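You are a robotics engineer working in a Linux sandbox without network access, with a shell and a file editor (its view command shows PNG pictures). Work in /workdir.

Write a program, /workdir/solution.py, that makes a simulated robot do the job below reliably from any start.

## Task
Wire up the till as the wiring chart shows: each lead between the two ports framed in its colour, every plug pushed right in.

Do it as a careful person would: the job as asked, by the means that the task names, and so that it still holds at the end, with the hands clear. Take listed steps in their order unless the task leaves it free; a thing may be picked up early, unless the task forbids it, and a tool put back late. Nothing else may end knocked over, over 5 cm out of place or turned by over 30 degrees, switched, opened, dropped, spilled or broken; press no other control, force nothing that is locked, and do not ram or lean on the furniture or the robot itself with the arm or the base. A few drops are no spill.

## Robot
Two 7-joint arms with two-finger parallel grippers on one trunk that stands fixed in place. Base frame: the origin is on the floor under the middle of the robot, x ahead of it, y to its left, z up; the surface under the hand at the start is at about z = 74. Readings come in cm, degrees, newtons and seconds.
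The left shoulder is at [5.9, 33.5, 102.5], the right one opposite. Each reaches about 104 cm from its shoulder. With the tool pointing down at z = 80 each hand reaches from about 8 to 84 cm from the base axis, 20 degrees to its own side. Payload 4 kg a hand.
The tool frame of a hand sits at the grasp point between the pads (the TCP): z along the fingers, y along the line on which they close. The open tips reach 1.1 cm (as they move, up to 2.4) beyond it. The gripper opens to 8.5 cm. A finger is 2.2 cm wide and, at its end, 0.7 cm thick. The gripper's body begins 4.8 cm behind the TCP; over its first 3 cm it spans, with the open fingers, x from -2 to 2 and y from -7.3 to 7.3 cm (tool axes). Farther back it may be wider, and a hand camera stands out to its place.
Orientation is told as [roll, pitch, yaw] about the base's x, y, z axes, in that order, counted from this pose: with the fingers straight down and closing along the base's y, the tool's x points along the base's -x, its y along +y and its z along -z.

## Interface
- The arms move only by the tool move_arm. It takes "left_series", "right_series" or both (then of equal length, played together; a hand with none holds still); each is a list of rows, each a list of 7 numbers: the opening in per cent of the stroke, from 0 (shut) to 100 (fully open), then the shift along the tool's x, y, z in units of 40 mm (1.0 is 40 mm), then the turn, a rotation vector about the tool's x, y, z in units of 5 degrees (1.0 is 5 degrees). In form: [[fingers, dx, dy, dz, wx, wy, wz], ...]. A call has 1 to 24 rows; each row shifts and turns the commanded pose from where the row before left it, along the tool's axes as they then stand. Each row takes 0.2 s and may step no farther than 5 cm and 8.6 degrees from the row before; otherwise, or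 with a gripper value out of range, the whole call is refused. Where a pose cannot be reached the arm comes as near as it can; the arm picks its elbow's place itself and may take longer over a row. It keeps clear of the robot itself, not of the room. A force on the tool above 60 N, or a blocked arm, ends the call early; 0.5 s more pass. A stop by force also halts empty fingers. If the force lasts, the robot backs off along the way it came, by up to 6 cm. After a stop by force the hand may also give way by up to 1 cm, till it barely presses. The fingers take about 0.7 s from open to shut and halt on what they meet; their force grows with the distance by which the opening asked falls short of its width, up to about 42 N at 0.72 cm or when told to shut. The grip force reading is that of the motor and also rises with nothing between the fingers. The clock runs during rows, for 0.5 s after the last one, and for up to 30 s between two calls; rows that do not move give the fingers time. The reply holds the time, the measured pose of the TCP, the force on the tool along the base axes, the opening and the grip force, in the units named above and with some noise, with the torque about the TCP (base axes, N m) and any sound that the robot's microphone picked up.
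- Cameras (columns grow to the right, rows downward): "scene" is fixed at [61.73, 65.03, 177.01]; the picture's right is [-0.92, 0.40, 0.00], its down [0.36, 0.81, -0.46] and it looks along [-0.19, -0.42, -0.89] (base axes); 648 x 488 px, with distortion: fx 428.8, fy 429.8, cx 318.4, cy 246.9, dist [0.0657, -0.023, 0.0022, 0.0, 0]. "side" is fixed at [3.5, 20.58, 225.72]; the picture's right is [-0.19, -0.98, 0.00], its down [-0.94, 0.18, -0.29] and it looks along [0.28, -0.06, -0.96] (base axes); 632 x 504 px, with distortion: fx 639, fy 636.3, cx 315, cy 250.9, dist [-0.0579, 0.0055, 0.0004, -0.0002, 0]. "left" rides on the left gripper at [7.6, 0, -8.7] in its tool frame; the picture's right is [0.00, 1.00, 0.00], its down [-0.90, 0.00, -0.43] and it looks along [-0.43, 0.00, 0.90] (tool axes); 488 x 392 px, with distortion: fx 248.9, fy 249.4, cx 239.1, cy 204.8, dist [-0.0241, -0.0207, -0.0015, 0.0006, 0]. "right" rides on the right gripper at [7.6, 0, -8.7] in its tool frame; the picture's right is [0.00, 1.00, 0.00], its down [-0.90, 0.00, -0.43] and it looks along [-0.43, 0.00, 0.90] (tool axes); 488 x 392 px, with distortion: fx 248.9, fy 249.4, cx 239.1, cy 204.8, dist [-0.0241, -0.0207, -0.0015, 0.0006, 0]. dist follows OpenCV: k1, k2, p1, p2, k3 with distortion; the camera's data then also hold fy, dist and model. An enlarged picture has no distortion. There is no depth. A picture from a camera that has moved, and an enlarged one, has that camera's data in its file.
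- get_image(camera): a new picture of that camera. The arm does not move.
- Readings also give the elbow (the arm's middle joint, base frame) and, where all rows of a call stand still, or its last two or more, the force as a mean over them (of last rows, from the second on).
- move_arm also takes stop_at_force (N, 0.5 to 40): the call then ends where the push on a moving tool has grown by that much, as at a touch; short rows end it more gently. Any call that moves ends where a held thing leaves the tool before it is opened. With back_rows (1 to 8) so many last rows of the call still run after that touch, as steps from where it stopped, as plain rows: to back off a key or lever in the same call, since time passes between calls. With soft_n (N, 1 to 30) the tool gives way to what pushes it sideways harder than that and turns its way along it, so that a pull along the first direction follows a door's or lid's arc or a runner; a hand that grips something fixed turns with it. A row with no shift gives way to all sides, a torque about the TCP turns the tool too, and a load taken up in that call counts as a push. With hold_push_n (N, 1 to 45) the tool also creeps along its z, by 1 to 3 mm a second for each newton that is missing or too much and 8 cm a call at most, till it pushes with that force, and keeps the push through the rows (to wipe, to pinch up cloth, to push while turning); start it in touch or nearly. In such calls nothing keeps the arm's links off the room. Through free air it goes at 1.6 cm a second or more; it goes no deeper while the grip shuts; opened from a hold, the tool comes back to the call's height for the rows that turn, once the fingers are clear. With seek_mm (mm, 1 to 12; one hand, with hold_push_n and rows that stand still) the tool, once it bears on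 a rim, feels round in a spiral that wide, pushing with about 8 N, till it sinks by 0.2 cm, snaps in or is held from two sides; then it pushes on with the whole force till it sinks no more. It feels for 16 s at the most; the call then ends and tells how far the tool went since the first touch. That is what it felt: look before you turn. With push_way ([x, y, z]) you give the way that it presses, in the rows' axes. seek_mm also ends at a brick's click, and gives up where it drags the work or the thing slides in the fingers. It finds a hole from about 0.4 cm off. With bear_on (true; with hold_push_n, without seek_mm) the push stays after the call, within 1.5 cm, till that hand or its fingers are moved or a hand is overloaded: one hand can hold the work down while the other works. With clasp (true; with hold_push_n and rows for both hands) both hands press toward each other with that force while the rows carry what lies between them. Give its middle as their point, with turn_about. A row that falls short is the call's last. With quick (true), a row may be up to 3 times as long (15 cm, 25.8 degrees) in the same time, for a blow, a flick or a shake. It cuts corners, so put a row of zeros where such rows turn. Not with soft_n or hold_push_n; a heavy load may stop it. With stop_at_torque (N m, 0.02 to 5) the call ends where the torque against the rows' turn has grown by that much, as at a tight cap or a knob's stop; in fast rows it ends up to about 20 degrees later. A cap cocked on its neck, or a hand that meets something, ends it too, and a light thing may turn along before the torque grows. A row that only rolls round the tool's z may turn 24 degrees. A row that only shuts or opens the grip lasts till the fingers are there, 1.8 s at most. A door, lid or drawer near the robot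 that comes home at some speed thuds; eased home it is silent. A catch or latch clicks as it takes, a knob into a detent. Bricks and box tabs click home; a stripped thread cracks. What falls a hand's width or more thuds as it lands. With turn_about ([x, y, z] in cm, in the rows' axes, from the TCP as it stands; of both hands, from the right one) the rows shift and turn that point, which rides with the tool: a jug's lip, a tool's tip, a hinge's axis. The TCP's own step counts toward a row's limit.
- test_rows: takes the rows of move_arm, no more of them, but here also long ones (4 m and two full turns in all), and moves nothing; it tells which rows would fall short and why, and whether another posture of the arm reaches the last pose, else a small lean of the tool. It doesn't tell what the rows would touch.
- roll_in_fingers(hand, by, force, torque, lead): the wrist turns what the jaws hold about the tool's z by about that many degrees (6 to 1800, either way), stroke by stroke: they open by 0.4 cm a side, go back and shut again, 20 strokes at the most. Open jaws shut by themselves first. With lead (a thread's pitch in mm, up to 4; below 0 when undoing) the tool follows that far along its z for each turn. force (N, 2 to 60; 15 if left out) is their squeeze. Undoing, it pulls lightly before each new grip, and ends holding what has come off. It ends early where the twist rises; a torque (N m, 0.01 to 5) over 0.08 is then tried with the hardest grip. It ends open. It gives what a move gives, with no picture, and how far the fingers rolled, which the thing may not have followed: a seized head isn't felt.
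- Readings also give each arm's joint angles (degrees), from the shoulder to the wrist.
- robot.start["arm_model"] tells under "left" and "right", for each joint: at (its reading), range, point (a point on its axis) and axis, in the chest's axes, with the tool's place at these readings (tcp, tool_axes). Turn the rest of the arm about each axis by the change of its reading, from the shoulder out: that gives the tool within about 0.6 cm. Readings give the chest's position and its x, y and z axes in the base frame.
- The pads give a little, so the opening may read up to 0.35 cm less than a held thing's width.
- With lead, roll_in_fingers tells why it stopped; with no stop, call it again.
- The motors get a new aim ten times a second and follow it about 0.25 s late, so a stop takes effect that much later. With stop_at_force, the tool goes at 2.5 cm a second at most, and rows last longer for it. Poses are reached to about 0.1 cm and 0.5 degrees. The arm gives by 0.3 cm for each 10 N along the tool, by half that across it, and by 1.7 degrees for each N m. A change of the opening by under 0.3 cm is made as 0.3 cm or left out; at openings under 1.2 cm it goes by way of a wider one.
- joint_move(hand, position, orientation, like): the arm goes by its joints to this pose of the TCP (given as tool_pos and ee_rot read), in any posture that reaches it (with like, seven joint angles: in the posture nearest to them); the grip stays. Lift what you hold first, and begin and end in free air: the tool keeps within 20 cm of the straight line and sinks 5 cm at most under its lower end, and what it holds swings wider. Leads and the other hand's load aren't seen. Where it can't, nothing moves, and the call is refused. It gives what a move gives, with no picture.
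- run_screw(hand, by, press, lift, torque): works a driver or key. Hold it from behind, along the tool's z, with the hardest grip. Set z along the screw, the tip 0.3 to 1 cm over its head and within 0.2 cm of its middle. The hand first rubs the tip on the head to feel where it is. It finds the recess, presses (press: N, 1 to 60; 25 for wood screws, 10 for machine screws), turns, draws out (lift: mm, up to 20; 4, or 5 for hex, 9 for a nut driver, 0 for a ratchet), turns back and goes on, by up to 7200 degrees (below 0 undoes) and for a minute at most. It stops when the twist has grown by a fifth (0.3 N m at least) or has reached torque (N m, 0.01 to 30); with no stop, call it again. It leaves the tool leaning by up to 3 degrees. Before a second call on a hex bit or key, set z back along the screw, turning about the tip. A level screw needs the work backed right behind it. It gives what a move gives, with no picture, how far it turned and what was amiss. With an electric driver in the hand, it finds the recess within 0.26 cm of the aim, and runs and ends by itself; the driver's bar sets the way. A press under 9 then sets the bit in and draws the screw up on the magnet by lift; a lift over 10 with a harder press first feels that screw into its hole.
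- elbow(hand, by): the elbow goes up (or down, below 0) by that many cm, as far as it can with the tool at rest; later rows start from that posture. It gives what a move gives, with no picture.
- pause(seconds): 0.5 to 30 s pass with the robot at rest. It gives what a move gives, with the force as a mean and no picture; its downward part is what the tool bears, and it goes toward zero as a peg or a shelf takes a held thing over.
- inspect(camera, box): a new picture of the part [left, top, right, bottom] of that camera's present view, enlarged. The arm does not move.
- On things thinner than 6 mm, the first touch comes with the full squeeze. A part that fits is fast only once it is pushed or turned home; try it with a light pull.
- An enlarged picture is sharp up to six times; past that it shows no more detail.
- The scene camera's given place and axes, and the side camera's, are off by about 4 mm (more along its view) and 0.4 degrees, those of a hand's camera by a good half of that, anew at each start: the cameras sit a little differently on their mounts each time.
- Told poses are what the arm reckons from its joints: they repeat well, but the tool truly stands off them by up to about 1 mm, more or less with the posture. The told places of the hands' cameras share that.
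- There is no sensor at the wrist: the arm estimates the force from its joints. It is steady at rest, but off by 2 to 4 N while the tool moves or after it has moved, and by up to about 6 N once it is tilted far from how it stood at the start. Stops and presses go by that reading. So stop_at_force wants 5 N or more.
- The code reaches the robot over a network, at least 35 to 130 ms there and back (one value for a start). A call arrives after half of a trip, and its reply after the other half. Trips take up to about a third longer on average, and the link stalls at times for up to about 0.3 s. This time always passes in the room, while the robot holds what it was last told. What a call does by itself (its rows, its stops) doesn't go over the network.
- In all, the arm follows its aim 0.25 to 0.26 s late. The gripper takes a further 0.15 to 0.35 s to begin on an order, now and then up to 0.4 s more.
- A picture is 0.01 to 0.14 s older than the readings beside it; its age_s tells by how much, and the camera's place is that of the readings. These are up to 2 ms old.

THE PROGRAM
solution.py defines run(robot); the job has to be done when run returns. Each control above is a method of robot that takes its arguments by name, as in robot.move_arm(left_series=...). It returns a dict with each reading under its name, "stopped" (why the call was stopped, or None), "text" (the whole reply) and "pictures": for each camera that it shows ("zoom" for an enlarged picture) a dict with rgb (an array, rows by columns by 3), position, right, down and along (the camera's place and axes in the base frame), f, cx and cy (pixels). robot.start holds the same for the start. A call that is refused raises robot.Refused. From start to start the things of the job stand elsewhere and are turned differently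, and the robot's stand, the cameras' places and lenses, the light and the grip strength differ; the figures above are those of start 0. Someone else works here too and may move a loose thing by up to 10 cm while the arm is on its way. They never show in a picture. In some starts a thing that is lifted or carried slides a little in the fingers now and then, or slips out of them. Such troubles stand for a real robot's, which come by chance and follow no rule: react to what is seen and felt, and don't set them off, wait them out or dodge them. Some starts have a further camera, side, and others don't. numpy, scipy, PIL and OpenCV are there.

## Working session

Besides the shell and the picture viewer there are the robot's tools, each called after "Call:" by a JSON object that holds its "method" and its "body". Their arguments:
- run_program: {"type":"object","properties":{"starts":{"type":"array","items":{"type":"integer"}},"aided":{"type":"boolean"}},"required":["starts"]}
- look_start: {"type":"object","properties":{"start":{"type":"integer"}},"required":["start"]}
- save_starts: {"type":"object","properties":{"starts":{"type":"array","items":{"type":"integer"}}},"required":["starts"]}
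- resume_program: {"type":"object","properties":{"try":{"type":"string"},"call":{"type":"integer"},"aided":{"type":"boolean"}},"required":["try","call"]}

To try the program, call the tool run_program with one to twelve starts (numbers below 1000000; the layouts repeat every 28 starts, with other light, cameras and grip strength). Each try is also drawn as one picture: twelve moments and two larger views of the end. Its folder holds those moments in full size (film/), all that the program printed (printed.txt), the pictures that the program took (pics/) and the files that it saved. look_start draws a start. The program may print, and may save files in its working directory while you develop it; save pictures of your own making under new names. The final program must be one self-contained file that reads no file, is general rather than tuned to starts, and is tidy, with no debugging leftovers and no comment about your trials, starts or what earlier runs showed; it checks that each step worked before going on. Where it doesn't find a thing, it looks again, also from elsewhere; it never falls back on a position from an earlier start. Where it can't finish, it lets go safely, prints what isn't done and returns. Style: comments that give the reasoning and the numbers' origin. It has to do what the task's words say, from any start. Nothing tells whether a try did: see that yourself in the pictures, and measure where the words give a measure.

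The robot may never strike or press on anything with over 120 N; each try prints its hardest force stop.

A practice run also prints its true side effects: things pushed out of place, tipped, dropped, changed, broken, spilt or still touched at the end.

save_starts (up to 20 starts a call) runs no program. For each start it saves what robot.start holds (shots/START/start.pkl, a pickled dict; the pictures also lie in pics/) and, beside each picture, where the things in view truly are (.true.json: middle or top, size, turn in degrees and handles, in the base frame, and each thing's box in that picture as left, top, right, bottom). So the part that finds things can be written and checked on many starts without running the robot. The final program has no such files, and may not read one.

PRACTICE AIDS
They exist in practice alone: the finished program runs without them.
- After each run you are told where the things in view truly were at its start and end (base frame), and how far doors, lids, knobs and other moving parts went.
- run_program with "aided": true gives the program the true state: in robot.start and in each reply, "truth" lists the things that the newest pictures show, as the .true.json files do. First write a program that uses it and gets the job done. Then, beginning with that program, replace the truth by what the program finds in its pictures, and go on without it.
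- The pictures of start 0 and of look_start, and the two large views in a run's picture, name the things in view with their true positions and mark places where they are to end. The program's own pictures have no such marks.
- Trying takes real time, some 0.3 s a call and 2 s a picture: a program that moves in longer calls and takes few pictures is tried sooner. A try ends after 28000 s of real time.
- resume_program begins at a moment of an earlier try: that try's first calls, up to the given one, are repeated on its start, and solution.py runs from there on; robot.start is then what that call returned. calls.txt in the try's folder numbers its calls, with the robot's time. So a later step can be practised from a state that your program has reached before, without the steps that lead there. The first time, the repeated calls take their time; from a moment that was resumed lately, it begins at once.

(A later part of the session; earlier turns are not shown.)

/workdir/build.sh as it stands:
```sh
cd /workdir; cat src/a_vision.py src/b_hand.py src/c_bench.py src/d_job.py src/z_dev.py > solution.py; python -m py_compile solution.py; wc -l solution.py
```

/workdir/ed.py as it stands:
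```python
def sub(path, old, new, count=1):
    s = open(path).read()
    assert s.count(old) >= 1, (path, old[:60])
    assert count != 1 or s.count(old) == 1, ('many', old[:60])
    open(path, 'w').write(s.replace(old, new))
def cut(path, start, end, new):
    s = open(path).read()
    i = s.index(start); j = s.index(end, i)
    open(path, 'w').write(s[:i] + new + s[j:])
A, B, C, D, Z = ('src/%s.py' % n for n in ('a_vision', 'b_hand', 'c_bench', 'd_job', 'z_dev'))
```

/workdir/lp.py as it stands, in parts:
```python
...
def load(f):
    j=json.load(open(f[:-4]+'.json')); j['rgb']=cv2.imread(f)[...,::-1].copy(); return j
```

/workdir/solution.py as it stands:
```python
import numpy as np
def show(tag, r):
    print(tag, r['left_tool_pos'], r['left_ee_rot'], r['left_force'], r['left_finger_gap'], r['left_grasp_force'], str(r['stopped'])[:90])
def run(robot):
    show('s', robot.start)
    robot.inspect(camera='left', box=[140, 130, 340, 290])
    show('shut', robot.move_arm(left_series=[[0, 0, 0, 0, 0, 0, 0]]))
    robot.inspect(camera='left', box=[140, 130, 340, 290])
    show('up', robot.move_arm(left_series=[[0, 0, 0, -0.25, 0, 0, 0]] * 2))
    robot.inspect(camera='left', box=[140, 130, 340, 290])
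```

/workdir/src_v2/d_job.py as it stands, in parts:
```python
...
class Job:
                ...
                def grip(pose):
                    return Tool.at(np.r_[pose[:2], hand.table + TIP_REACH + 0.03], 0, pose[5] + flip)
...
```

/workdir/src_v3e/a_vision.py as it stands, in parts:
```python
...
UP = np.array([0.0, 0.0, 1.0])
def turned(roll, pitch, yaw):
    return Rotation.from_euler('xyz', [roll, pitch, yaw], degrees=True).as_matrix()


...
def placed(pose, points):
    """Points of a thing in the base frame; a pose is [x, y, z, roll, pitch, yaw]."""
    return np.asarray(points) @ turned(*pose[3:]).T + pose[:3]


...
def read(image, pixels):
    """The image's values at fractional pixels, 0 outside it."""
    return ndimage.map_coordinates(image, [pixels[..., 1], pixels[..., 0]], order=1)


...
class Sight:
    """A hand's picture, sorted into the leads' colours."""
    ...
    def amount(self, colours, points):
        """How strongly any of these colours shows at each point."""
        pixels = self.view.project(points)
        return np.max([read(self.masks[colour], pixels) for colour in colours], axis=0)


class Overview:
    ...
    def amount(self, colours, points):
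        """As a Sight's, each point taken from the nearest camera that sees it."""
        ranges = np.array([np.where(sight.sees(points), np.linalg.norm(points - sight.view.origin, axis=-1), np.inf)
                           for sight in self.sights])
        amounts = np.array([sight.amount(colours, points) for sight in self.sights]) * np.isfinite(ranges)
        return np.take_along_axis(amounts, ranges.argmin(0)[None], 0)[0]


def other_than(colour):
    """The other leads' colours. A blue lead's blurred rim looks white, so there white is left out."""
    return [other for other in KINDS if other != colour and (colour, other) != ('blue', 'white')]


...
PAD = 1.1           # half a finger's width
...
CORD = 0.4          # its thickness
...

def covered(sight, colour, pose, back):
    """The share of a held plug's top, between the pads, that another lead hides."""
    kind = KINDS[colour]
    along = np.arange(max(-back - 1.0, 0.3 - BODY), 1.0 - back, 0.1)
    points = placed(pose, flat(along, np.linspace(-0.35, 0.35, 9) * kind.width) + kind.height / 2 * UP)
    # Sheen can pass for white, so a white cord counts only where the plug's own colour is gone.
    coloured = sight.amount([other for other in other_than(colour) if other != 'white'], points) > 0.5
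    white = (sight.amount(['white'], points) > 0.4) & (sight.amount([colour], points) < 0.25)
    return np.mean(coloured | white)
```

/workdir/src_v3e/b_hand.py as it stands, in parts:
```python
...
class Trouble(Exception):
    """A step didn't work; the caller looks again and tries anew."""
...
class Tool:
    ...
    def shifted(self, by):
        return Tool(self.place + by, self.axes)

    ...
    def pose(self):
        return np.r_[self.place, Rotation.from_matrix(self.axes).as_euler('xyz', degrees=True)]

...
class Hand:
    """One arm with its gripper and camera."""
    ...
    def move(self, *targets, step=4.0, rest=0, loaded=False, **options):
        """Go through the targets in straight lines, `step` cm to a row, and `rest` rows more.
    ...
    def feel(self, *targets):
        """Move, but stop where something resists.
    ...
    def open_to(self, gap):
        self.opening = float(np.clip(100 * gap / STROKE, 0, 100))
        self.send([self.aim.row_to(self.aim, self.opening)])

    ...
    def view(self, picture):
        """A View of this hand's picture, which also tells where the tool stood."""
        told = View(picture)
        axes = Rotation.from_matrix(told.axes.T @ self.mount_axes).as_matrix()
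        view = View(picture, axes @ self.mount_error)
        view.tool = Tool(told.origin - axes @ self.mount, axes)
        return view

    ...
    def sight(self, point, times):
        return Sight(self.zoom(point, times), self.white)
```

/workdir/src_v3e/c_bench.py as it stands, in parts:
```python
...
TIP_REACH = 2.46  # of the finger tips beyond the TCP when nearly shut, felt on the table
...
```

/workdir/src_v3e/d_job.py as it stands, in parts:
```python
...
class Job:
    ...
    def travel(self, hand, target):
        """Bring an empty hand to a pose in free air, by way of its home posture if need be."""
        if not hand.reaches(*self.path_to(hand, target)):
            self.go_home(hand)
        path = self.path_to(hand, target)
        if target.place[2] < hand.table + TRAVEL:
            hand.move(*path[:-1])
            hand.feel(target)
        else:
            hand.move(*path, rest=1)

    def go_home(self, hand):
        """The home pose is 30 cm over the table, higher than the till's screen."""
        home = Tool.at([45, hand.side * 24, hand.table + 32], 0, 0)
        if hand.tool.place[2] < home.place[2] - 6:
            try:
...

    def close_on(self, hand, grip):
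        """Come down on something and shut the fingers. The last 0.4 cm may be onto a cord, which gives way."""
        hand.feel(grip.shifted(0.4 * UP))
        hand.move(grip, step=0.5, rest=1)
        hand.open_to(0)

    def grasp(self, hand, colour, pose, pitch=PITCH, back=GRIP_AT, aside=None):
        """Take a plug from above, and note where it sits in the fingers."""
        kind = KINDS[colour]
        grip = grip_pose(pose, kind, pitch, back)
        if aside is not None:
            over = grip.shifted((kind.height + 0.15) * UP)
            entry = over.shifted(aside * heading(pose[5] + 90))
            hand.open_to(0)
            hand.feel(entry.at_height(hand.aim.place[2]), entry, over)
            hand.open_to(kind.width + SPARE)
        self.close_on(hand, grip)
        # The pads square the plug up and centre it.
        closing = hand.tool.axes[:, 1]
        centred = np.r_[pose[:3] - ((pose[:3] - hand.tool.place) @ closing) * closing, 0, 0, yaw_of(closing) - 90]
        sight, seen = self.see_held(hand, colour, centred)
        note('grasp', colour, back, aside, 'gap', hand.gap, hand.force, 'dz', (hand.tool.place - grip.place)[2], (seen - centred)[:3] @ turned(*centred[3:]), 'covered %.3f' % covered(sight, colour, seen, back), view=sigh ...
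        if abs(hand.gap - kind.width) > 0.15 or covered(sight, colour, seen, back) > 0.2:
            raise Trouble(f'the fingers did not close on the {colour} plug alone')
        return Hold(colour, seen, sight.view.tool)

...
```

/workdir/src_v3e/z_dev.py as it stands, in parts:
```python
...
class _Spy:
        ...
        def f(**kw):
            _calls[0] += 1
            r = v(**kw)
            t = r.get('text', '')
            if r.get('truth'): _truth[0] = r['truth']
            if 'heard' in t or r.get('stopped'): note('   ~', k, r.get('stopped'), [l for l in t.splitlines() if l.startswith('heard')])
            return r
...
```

View /workdir/view/a.png

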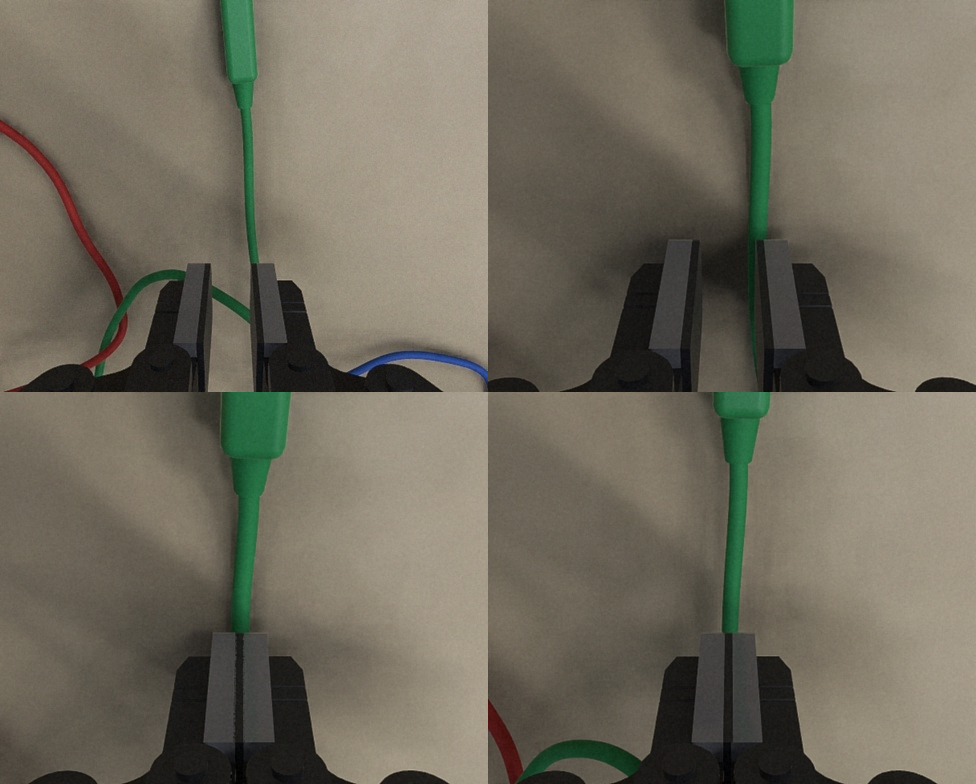

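```bash
cd /workdir && cat > drift.py <<'EOF'
import sys,glob,json,numpy as np
# camera places at the lookouts (z>115): the same pose is asked for each time
for run in sys.argv[1:]:
    calls=[int(l.split()[0]) for l in open(f'runs/{run}/calls.txt') if 'inspect' in l or 'get_image' in l]
    js=sorted((p for p in glob.glob(f'runs/{run}/pics/*.json') if '/000_' not in p),key=lambda p:int(p.split('/')[-1].split('_')[0]))
    calls=calls[len(calls)-len(js):]
    groups={}
    for c,p in zip(calls,js):
        d=json.load(open(p)); pos=np.array(d['position'],float)
        if pos[2]>116:
            for k in groups:
                if np.linalg.norm(pos-groups[k][0][1])<2.5: groups[k].append((c,pos)); break
            else: groups[len(groups)]=[(c,pos)]
    for g in groups.values():
        if len(g)>5:
            dev=[np.linalg.norm(p-g[0][1]) for c,p in g]
            if max(dev)>0.2: print(run,g[0][1].round(1),' '.join('%d:%.2f'%(c,d) for (c,p),d in zip(g,dev)))
EOF
python drift.py $(ls runs | grep "^02[68]_\|^030_") | cut -c1-330
```

```text
026_start1 [ 38.8 -35.8 117.9] 39:0.00 77:0.11 114:0.16 159:0.17 211:0.18 239:0.10 285:0.30 333:0.25 371:0.19 414:0.29 444:0.28 474:0.23 520:0.28 614:0.12
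026_start1 [ 38.7  12.2 117.8] 42:0.00 80:0.03 117:0.06 162:0.13 214:0.12 242:0.13 288:0.13 336:0.10 374:0.11 417:0.10 447:0.12 477:0.08 523:0.08 615:0.21
026_start10 [ 49.6 -35.  118.1] 39:0.00 81:0.05 124:0.09 172:0.14 212:0.22 254:0.26 301:0.26 343:0.26 371:0.26 399:0.26 427:0.27 455:0.27 483:0.27 511:0.27 539:0.27 568:0.27 620:0.26 681:0.27 742:0.27 794:0.25 855:0.25 883:0.25 930:0.48 977:0.50 1049:0.28 1120:0.19 1177:0.11 1225:0.09 1289:0.09 1326:0.13 1363:0.15 1400:0.23 1435
026_start10 [ 49.6  13.  117.9] 42:0.00 84:0.01 127:0.00 175:0.07 215:0.03 257:0.05 304:0.05 346:0.18 374:0.23 402:0.23 430:0.23 458:0.15 486:0.17 514:0.26 542:0.22 571:0.10 623:0.15 684:0.24 745:0.19 797:0.10 858:0.14 887:0.15 933:0.14 980:0.07 1052:0.16 1123:0.16 1180:0.19 1228:0.16 1292:0.36 1329:0.39 1366:0.39 1403:0.47 1438
026_start10 [ 50.  -52.9 117.8] 936:0.00 983:0.08 1055:0.47 1126:0.55 1183:0.61 1231:0.51 1295:0.55 1332:0.64 1369:0.76 1406:0.58 1441:0.74 1475:0.69 1501:0.71 1527:0.73
026_start10 [ 49.6  31.  117.8] 939:0.00 986:0.24 1058:0.22 1129:0.25 1186:0.35 1234:0.37 1298:0.35 1335:0.43 1372:0.47 1409:0.51 1444:0.57 1478:0.65 1504:0.63 1530:0.69
026_start10 [ 44. -21. 118.] 942:0.00 989:0.06 1061:0.53 1132:0.52 1189:0.53 1237:0.45 1301:0.41 1338:0.51 1375:0.58 1412:0.52 1447:0.67 1481:0.67 1507:0.76 1533:0.74
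026_start10 [ 43.5  -1.1 117.8] 948:0.00 994:0.12 1066:0.19 1137:0.17 1194:0.28 1242:0.38 1306:0.34 1343:0.35 1380:0.43 1417:0.51 1452:0.50 1486:0.58 1512:0.55 1538:0.69
026_start10 [ 52.5 -39.  118. ] 951:0.00 997:0.14 1069:0.57 1140:0.52 1197:0.54 1245:0.52 1309:0.51 1346:0.59 1383:0.63 1420:0.58 1455:0.74 1489:0.64 1515:0.75 1541:0.78
026_start10 [ 51.9  16.9 117.8] 954:0.00 1000:0.12 1072:0.11 1143:0.14 1200:0.14 1248:0.24 1312:0.26 1349:0.27 1386:0.39 1423:0.44 1458:0.48 1492:0.53 1518:0.53 1544:0.52
026_start15 [ 45.4 -20.7 118. ] 45:0.00 86:0.17 135:0.15 177:0.23 219:0.22 260:0.22 315:0.30 362:0.32 407:0.33 457:0.31 555:0.30
026_start15 [ 45.3  27.6 117.8] 48:0.00 89:0.02 138:0.01 180:0.02 222:0.13 263:0.13 318:0.17 365:0.19 410:0.27 460:0.26 556:0.25
026_start17 [ 45.3 -26.  118. ] 37:0.00 84:0.03 126:0.08 168:0.13 213:0.14 253:0.16 303:0.16 331:0.17 359:0.17 387:0.17 420:0.16 461:0.11 493:0.10 549:0.14 577:0.14 624:0.19 652:0.20 693:0.20 797:0.20
026_start17 [ 45.2  22.  118. ] 40:0.00 87:0.06 129:0.09 171:0.12 216:0.10 256:0.12 306:0.06 334:0.07 362:0.05 390:0.09 423:0.13 464:0.14 496:0.13 552:0.10 580:0.10 627:0.16 655:0.11 696:0.13 798:0.23
026_start19 [ 35.2 -30.8 117.9] 39:0.00 82:0.06 127:0.07 173:0.06 217:0.09 278:0.09 320:0.14 331:0.14 375:0.14 417:0.10 464:0.14 570:0.13 685:0.28 796:0.33 894:0.49 1000:0.65 1103:0.79 1190:0.14 1288:0.25 1402:0.34 1508:0.49 1619:0.68 1724:0.77 1832:0.87 1903:0.25 1909:0.24 1915:0.24 1923:0.24
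026_start19 [ 35.4  17.1 117.9] 42:0.00 85:0.06 130:0.04 176:0.11 220:0.15 281:0.19 323:0.18 334:0.23 378:0.23 420:0.21 467:0.20 573:0.29 688:0.27 799:0.20 897:0.22 1003:0.25 1106:0.17 1193:0.31 1291:0.26 1405:0.25 1511:0.29 1622:0.29 1727:0.29 1835:0.28 1906:0.26 1912:0.27 1918:0.27 1924:0.27
026_start21 [ 45.2 -21.6 118. ] 37:0.00 86:0.17 130:0.20 171:0.20 224:0.15 270:0.19 320:0.15 367:0.15 409:0.11 437:0.11 483:0.18 587:0.18
026_start22 [ 50.2 -35.9 117.9] 64:0.00 105:0.06 149:0.06 191:0.04 231:0.06 277:0.06 334:0.05 384:0.06 435:0.19 481:0.15 511:0.28 624:0.33
026_start22 [ 50.1  12.1 117.8] 67:0.00 108:0.06 152:0.06 194:0.05 234:0.06 280:0.18 337:0.19 387:0.26 438:0.31 484:0.25 514:0.32 625:0.31
026_start23 [ 44.5  27.4 118. ] 42:0.00 90:0.02 133:0.02 179:0.08 221:0.04 264:0.08 315:0.13 367:0.12 418:0.22 459:0.29 502:0.28 604:0.26
026_start25 [ 35.1 -25.7 118. ] 38:0.00 81:0.16 123:0.10 167:0.22 210:0.34 257:0.32 292:0.32 320:0.31 372:0.25 409:0.37 452:0.34 501:0.33 550:0.32 654:0.33
026_start25 [ 35.1  22.2 118. ] 41:0.00 84:0.02 126:0.02 170:0.05 213:0.05 260:0.09 295:0.10 323:0.14 375:0.11 412:0.12 455:0.06 504:0.13 553:0.21 655:0.23
026_start3 [ 45.2 -20.9 117.7] 37:0.00 82:0.12 125:0.17 168:0.28 211:0.20 256:0.25 306:0.25 352:0.25 377:0.29 481:0.20 531:0.23 559:0.22 608:0.22 706:0.35
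026_start3 [ 45.1  27.1 118. ] 40:0.00 85:0.04 128:0.10 171:0.07 214:0.07 259:0.15 309:0.12 355:0.11 380:0.24 484:0.28 534:0.45 562:0.45 611:0.36 707:0.40
026_start5 [ 45.3 -21.  118. ] 37:0.00 78:0.04 129:0.04 175:0.14 223:0.15 267:0.13 317:0.14 364:0.25 408:0.24 449:0.20 476:0.03 507:0.10 551:0.34 588:0.34 691:0.39
026_start5 [ 45.3  27.  117.9] 40:0.00 81:0.08 132:0.13 178:0.12 226:0.14 270:0.23 320:0.21 367:0.22 411:0.22 452:0.20 479:0.20 510:0.20 554:0.19 591:0.16 692:0.21
028_start112 [ 40.4  22.5 117.9] 52:0.00 90:0.07 134:0.06 178:0.07 219:0.05 265:0.05 311:0.07 368:0.15 398:0.15 441:0.16 481:0.21 501:0.12 599:0.08
028_start114 [ 43.8 -21.6 118. ] 38:0.00 87:0.27 126:0.28 168:0.32 212:0.26 253:0.36 295:0.39 338:0.40 386:0.40 432:0.35 466:0.40 496:0.43 610:0.40
028_start114 [ 43.9  26.4 117.8] 41:0.00 90:0.02 129:0.08 171:0.07 215:0.17 256:0.14 298:0.11 341:0.16 389:0.22 435:0.32 469:0.29 499:0.29 611:0.35
028_start116 [ 45.3 -25.4 117.9] 39:0.00 82:0.15 134:0.22 175:0.19 215:0.22 263:0.21 305:0.29 352:0.12 397:0.13 431:0.14 473:0.14 585:0.05
028_start118 [ 35.4 -31.1 117.9] 46:0.00 87:0.01 130:0.01 172:0.13 218:0.17 263:0.25 305:0.28 333:0.28 383:0.27 433:0.30 453:0.32 500:0.38 530:0.40 560:0.39 588:0.40 616:0.40 648:0.35 694:0.37 705:0.37 716:0.37 727:0.37 738:0.37 749:0.37 760:0.37 771:0.37 782:0.37 793:0.37 804:0.37 815:0.37 826:0.37 837:0.37 848:0.37 859:0.37 87
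028_start118 [ 35.4  16.9 117.8] 49:0.00 90:0.06 133:0.08 175:0.10 221:0.09 266:0.10 308:0.16 336:0.17 386:0.23 436:0.22 456:0.23 503:0.23 533:0.31 563:0.26 591:0.25 619:0.18 651:0.13 697:0.11 708:0.20 719:0.31 730:0.35 741:0.34 752:0.36 763:0.42 774:0.15 785:0.23 796:0.27 807:0.28 818:0.27 829:0.26 840:0.32 851:0.04 862:0.08 87
028_start119 [ 44.6 -30.4 118. ] 39:0.00 80:0.10 125:0.11 167:0.13 209:0.15 252:0.22 302:0.31 332:0.28 377:0.30 428:0.34 473:0.34 501:0.34 602:0.40
028_start119 [ 44.8  17.8 117.9] 42:0.00 83:0.02 128:0.14 170:0.14 212:0.15 255:0.15 305:0.14 335:0.18 380:0.22 431:0.16 476:0.28 504:0.28 603:0.26
028_start121 [ 44.  -21.1 118. ] 41:0.00 84:0.07 130:0.11 172:0.13 212:0.16 301:0.21 331:0.25 376:0.24 426:0.25 470:0.25 504:0.25 546:0.25 648:0.30
028_start121 [ 44.  27. 118.] 44:0.00 87:0.05 133:0.16 175:0.21 215:0.21 304:0.18 334:0.25 379:0.22 429:0.18 473:0.30 507:0.26 549:0.18 649:0.29
028_start122 [ 49.4 -35.  117.9] 49:0.00 95:0.19 138:0.15 183:0.20 223:0.23 266:0.28 315:0.27 363:0.27 391:0.29 413:0.28 441:0.29 494:0.35 522:0.29 566:0.26 619:0.40 719:0.30
028_start122 [ 49.5  12.9 117.9] 52:0.00 98:0.04 141:0.04 186:0.07 226:0.05 269:0.08 318:0.13 366:0.26 394:0.18 416:0.02 444:0.06 497:0.05 525:0.05 569:0.09 622:0.07 720:0.05
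028_start123 [ 44.1 -30.4 118. ] 39:0.00 79:0.08 127:0.09 170:0.08 219:0.11 264:0.21 300:0.28 343:0.25 381:0.26 426:0.24 484:0.27 524:0.29 630:0.28
028_start123 [ 44.2  17.5 117.9] 42:0.00 82:0.04 130:0.12 173:0.02 222:0.04 267:0.04 303:0.11 346:0.12 384:0.12 429:0.07 487:0.06 527:0.20 631:0.13
028_start124 [ 49.3 -26.3 117.9] 37:0.00 79:0.15 128:0.23 170:0.36 212:0.38 260:0.47 308:0.38 352:0.37 400:0.38 441:0.38 549:0.50
028_start124 [ 49.4  21.7 118. ] 40:0.00 82:0.03 131:0.09 173:0.09 215:0.09 263:0.10 311:0.09 355:0.16 403:0.15 444:0.20 550:0.33
028_start125 [ 40.2 -26.  118.1] 37:0.00 80:0.11 126:0.11 170:0.11 217:0.20 264:0.22 305:0.19 375:0.20 420:0.19 449:0.19 502:0.08 628:0.17
028_start125 [ 40.2  22.1 118. ] 40:0.00 83:0.14 129:0.11 173:0.11 220:0.11 267:0.08 308:0.24 378:0.29 423:0.27 452:0.29 505:0.32 629:0.38
028_start126 [ 51.8  16.5 118.1] 46:0.00 88:0.11 145:0.22 185:0.17 226:0.18 267:0.18 311:0.24 354:0.30 400:0.25 428:0.28 468:0.20 563:0.26
028_start131 [ 35.1 -30.7 118.1] 40:0.00 80:0.04 123:0.02 167:0.04 209:0.13 250:0.16 278:0.16 323:0.16 346:0.16 386:0.20 428:0.19 479:0.17 589:0.11 618:0.45 645:0.22 672:0.17 699:0.09 799:0.20 835:0.13 935:0.16
028_start131 [ 35.3  17.3 118. ] 43:0.00 83:0.05 126:0.08 170:0.04 212:0.07 253:0.14 281:0.05 326:0.16 349:0.20 389:0.22 431:0.17 482:0.23 592:0.26 621:0.23 648:0.18 675:0.18 702:0.18 802:0.18 838:0.20 936:0.17
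030_start145 [ 45.5  27.  118. ] 40:0.00 80:0.12 130:0.10 178:0.10 225:0.23 267:0.23 317:0.24 362:0.27 411:0.22 450:0.23 564:0.24
030_start146 [ 35.3 -31.2 118.1] 36:0.00 80:0.02 122:0.02 161:0.15 209:0.12 254:0.21 298:0.17 326:0.18 376:0.17 426:0.25 454:0.13 502:0.22 532:0.26 562:0.17 587:0.27 618:0.28 715:0.23
030_start155 [ 45.4 -20.6 118. ] 50:0.00 92:0.13 138:0.05 180:0.07 223:0.09 266:0.09 321:0.25 367:0.28 416:0.27 465:0.26 562:0.22
030_start155 [ 45.3  27.3 117.9] 53:0.00 95:0.05 141:0.05 183:0.08 226:0.12 269:0.14 324:0.16 370:0.22 419:0.15 468:0.26 563:0.25
030_start156 [ 49.3 -25.6 118. ] 38:0.00 82:0.09 122:0.09 170:0.09 213:0.18 224:0.11 266:0.27 308:0.41 354:0.34 384:0.42 429:0.43 479:0.49 507:0.48 602:0.43
030_start156 [ 49.4  22.5 117.9] 41:0.00 85:0.05 125:0.06 173:0.09 216:0.12 227:0.12 269:0.12 311:0.12 357:0.13 387:0.12 432:0.17 482:0.26 510:0.16 603:0.35
030_start157 [ 45.2 -26.1 117.9] 37:0.00 80:0.08 124:0.09 166:0.15 210:0.24 251:0.28 300:0.30 351:0.30 402:0.32 442:0.32 472:0.29 573:0.30
030_start157 [ 45.3  21.9 118. ] 40:0.00 83:0.06 127:0.07 169:0.06 213:0.07 254:0.09 303:0.19 354:0.19 405:0.27 445:0.25 475:0.29 574:0.31
030_start158 [ 40.3 -26.  118.1] 37:0.00 60:0.20 103:0.21 137:0.14 308:0.22 356:0.31 398:0.31 443:0.18 486:0.19 529:0.19 572:0.20 616:0.21 627:0.22 725:0.27
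030_start160 [ 43.9 -30.1 118. ] 39:0.00 87:0.07 128:0.02 167:0.09 211:0.12 257:0.20 287:0.23 333:0.26 380:0.21 421:0.21 464:0.22 492:0.22 593:0.16
030_start160 [ 44.   17.9 117.8] 42:0.00 90:0.04 131:0.05 170:0.05 214:0.07 260:0.06 290:0.02 336:0.08 383:0.20 424:0.17 467:0.17 495:0.20 594:0.39
030_start161 [ 45.4 -21.5 118.1] 38:0.00 77:0.04 125:0.17 168:0.18 234:0.21 245:0.12 291:0.20 302:0.24 327:0.07 338:0.11 374:0.14 423:0.13 451:0.13 491:0.12 516:0.46 569:0.45 615:0.55 648:0.46 681:0.45 719:0.45 733:0.43 753:0.41 781:0.38 801:0.35 829:0.35 865:0.42 910:0.45 933:0.47 939:0.46 945:0.46 953:0.46
030_start161 [ 45.4  26.7 118. ] 41:0.00 80:0.17 128:0.09 171:0.15 237:0.29 248:0.26 294:0.20 305:0.23 330:0.24 341:0.24 377:0.14 426:0.19 454:0.28 494:0.32 519:0.33 572:0.22 618:0.22 651:0.24 684:0.26 722:0.34 736:0.36 756:0.30 784:0.32 804:0.37 832:0.28 868:0.44 913:0.48 936:0.51 942:0.47 948:0.47 954:0.47
030_start164 [ 44.2 -30.5 118. ] 43:0.00 87:0.05 129:0.12 171:0.11 223:0.11 271:0.28 321:0.21 367:0.19 408:0.20 459:0.20 557:0.11
030_start165 [ 34.9 -26.  118.2] 37:0.00 78:0.13 120:0.06 164:0.12 207:0.21 254:0.20 289:0.20 317:0.20 371:0.25 420:0.35 464:0.26 510:0.27 556:0.26 661:0.24
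030_start166 [ 48.  -26.1 118. ] 37:0.00 79:0.07 121:0.07 171:0.07 209:0.17 261:0.25 315:0.45 369:0.47 403:0.47 451:0.47 479:0.50 523:0.50 625:0.53
030_start166 [ 48.1  21.9 118.1] 40:0.00 82:0.02 124:0.07 174:0.17 212:0.18 264:0.18 318:0.24 372:0.26 406:0.20 454:0.26 482:0.26 526:0.24 626:0.28
030_start167 [ 43.8 -20.  118. ] 41:0.00 89:0.11 137:0.12 180:0.24 222:0.30 266:0.35 316:0.36 361:0.34 409:0.34 451:0.34 552:0.40
030_start167 [ 43.9  28.  117.8] 44:0.00 92:0.13 140:0.12 183:0.16 225:0.16 269:0.15 319:0.13 364:0.12 412:0.09 454:0.08 553:0.21
```

```bash
cd /workdir && python - <<'EOF'
from ed import *
sub(D, """        else:
            hand.move(*path, rest=1)

    def go_home""", """        else:
            hand.move(*path, rest=1)
        # Summed rows drift by some 0.1 cm in 50 calls. Free of load, the tool is where it was told to be.
        hand.aim = hand.tool

    def go_home""")
sub(A, '''def covered(sight, colour, pose, back):''', '''def in_the_jaws(sight, colour, gap):
    """Whether another lead runs between the open fingers, or under one of them.

    The camera sees the fingers from behind, so a cord that merely passes behind one of them
    covers that finger's rear side as well.
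    """
    tool, span = sight.view.tool.pose(), np.arange(-PAD, PAD + 0.01, 0.1)
    scores = []
    for side, other in product((1, -1), other_than(colour)):
        foot = [[x, side * (gap / 2 - y), TIP_REACH] for x in span for y in (0.1, 0.25)]
        pad = [[x, side * gap / 2, TIP_REACH - z] for x in span for z in (0.5, 1.0)]
        rear = [[PAD, side * (gap / 2 + 0.35), z] for z in np.arange(0.0, TIP_REACH, 0.1)]
        inside, behind = (np.sum(sight.amount([other], placed(tool, points)) > 0.5) for points in (foot + pad, rear))
        if inside: scores.append((other, side, int(inside), int(behind)))
    note('jaws', colour, scores, view=sight.view)
    return any(inside > 4 and not behind for _, _, inside, behind in scores)


def covered(sight, colour, pose, back):''')
sub(D, '''    def close_on(self, hand, grip):
        """Come down on something and shut the fingers. The last 0.4 cm may be onto a cord, which gives way."""
        hand.feel(grip.shifted(0.4 * UP))
        hand.move(grip, step=0.5, rest=1)
        hand.open_to(0)
''', '''    def close_on(self, hand, grip, colour, width):
        """Come down on a lead and shut the fingers. The last 0.4 cm may be onto a cord, which gives way."""
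        hand.feel(grip.shifted(0.4 * UP))
        hand.move(grip, step=0.5, rest=1)
        # Squeezed against a second lead, a plug can shoot out with a hard jolt.
        if in_the_jaws(hand.sight(grip.place + TIP_REACH * grip.axes[:, 2], 2.7), colour, hand.gap):
            raise Trouble(f'another lead lies between the fingers and the {colour} one')
        if width > CORD:
            hand.open_to(width - 0.15)
        hand.open_to(0)
''')
sub(D, "        self.close_on(hand, grip)\n        # The pads square", "        self.close_on(hand, grip, colour, kind.width)\n        # The pads square")
sub(D, "                self.close_on(hand, grip)\n", "                self.close_on(hand, grip, plug.colour, CORD)\n")
sub(D, "'dz', (hand.tool.place - grip.place)[2],", "'off', (hand.tool.place - grip.place) @ turned(*pose[3:]),")
EOF
sh build.sh; python undef.py | tail -1
cat > t_jaws.py <<'EOF'
import json,cv2,numpy as np,os
os.chdir('/tmp')
exec(open('/workdir/solution.py').read())
note=lambda *a,**k: print(*a)
def pic(p):
    d=json.load(open(p+'.json')); d['rgb']=cv2.imread(p+'.png')[...,::-1]; return d
import pickle
st=pickle.load(open('/workdir/runs/030_start161/'+sorted(f for f in os.listdir('/workdir/runs/030_start161') if f.startswith('state'))[3],'rb'))
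h=Hand.__new__(Hand); vars(h).update(st['hands'][0])
for n,g in ((556,2.59),(559,2.33),(561,2.04)):
    print(in_the_jaws(Sight(h.view(pic('/workdir/runs/031_start161/pics/%d_zoom'%n)),h.white),'green',g))
EOF
python t_jaws.py
```

```text
1998 solution.py
unused globals []
jaws green [('red', 1, 17, 7), ('red', -1, 10, 0)]
True
jaws green [('red', -1, 19, 0)]
True
jaws green [('red', 1, 1, 0), ('red', -1, 18, 0)]
True
```

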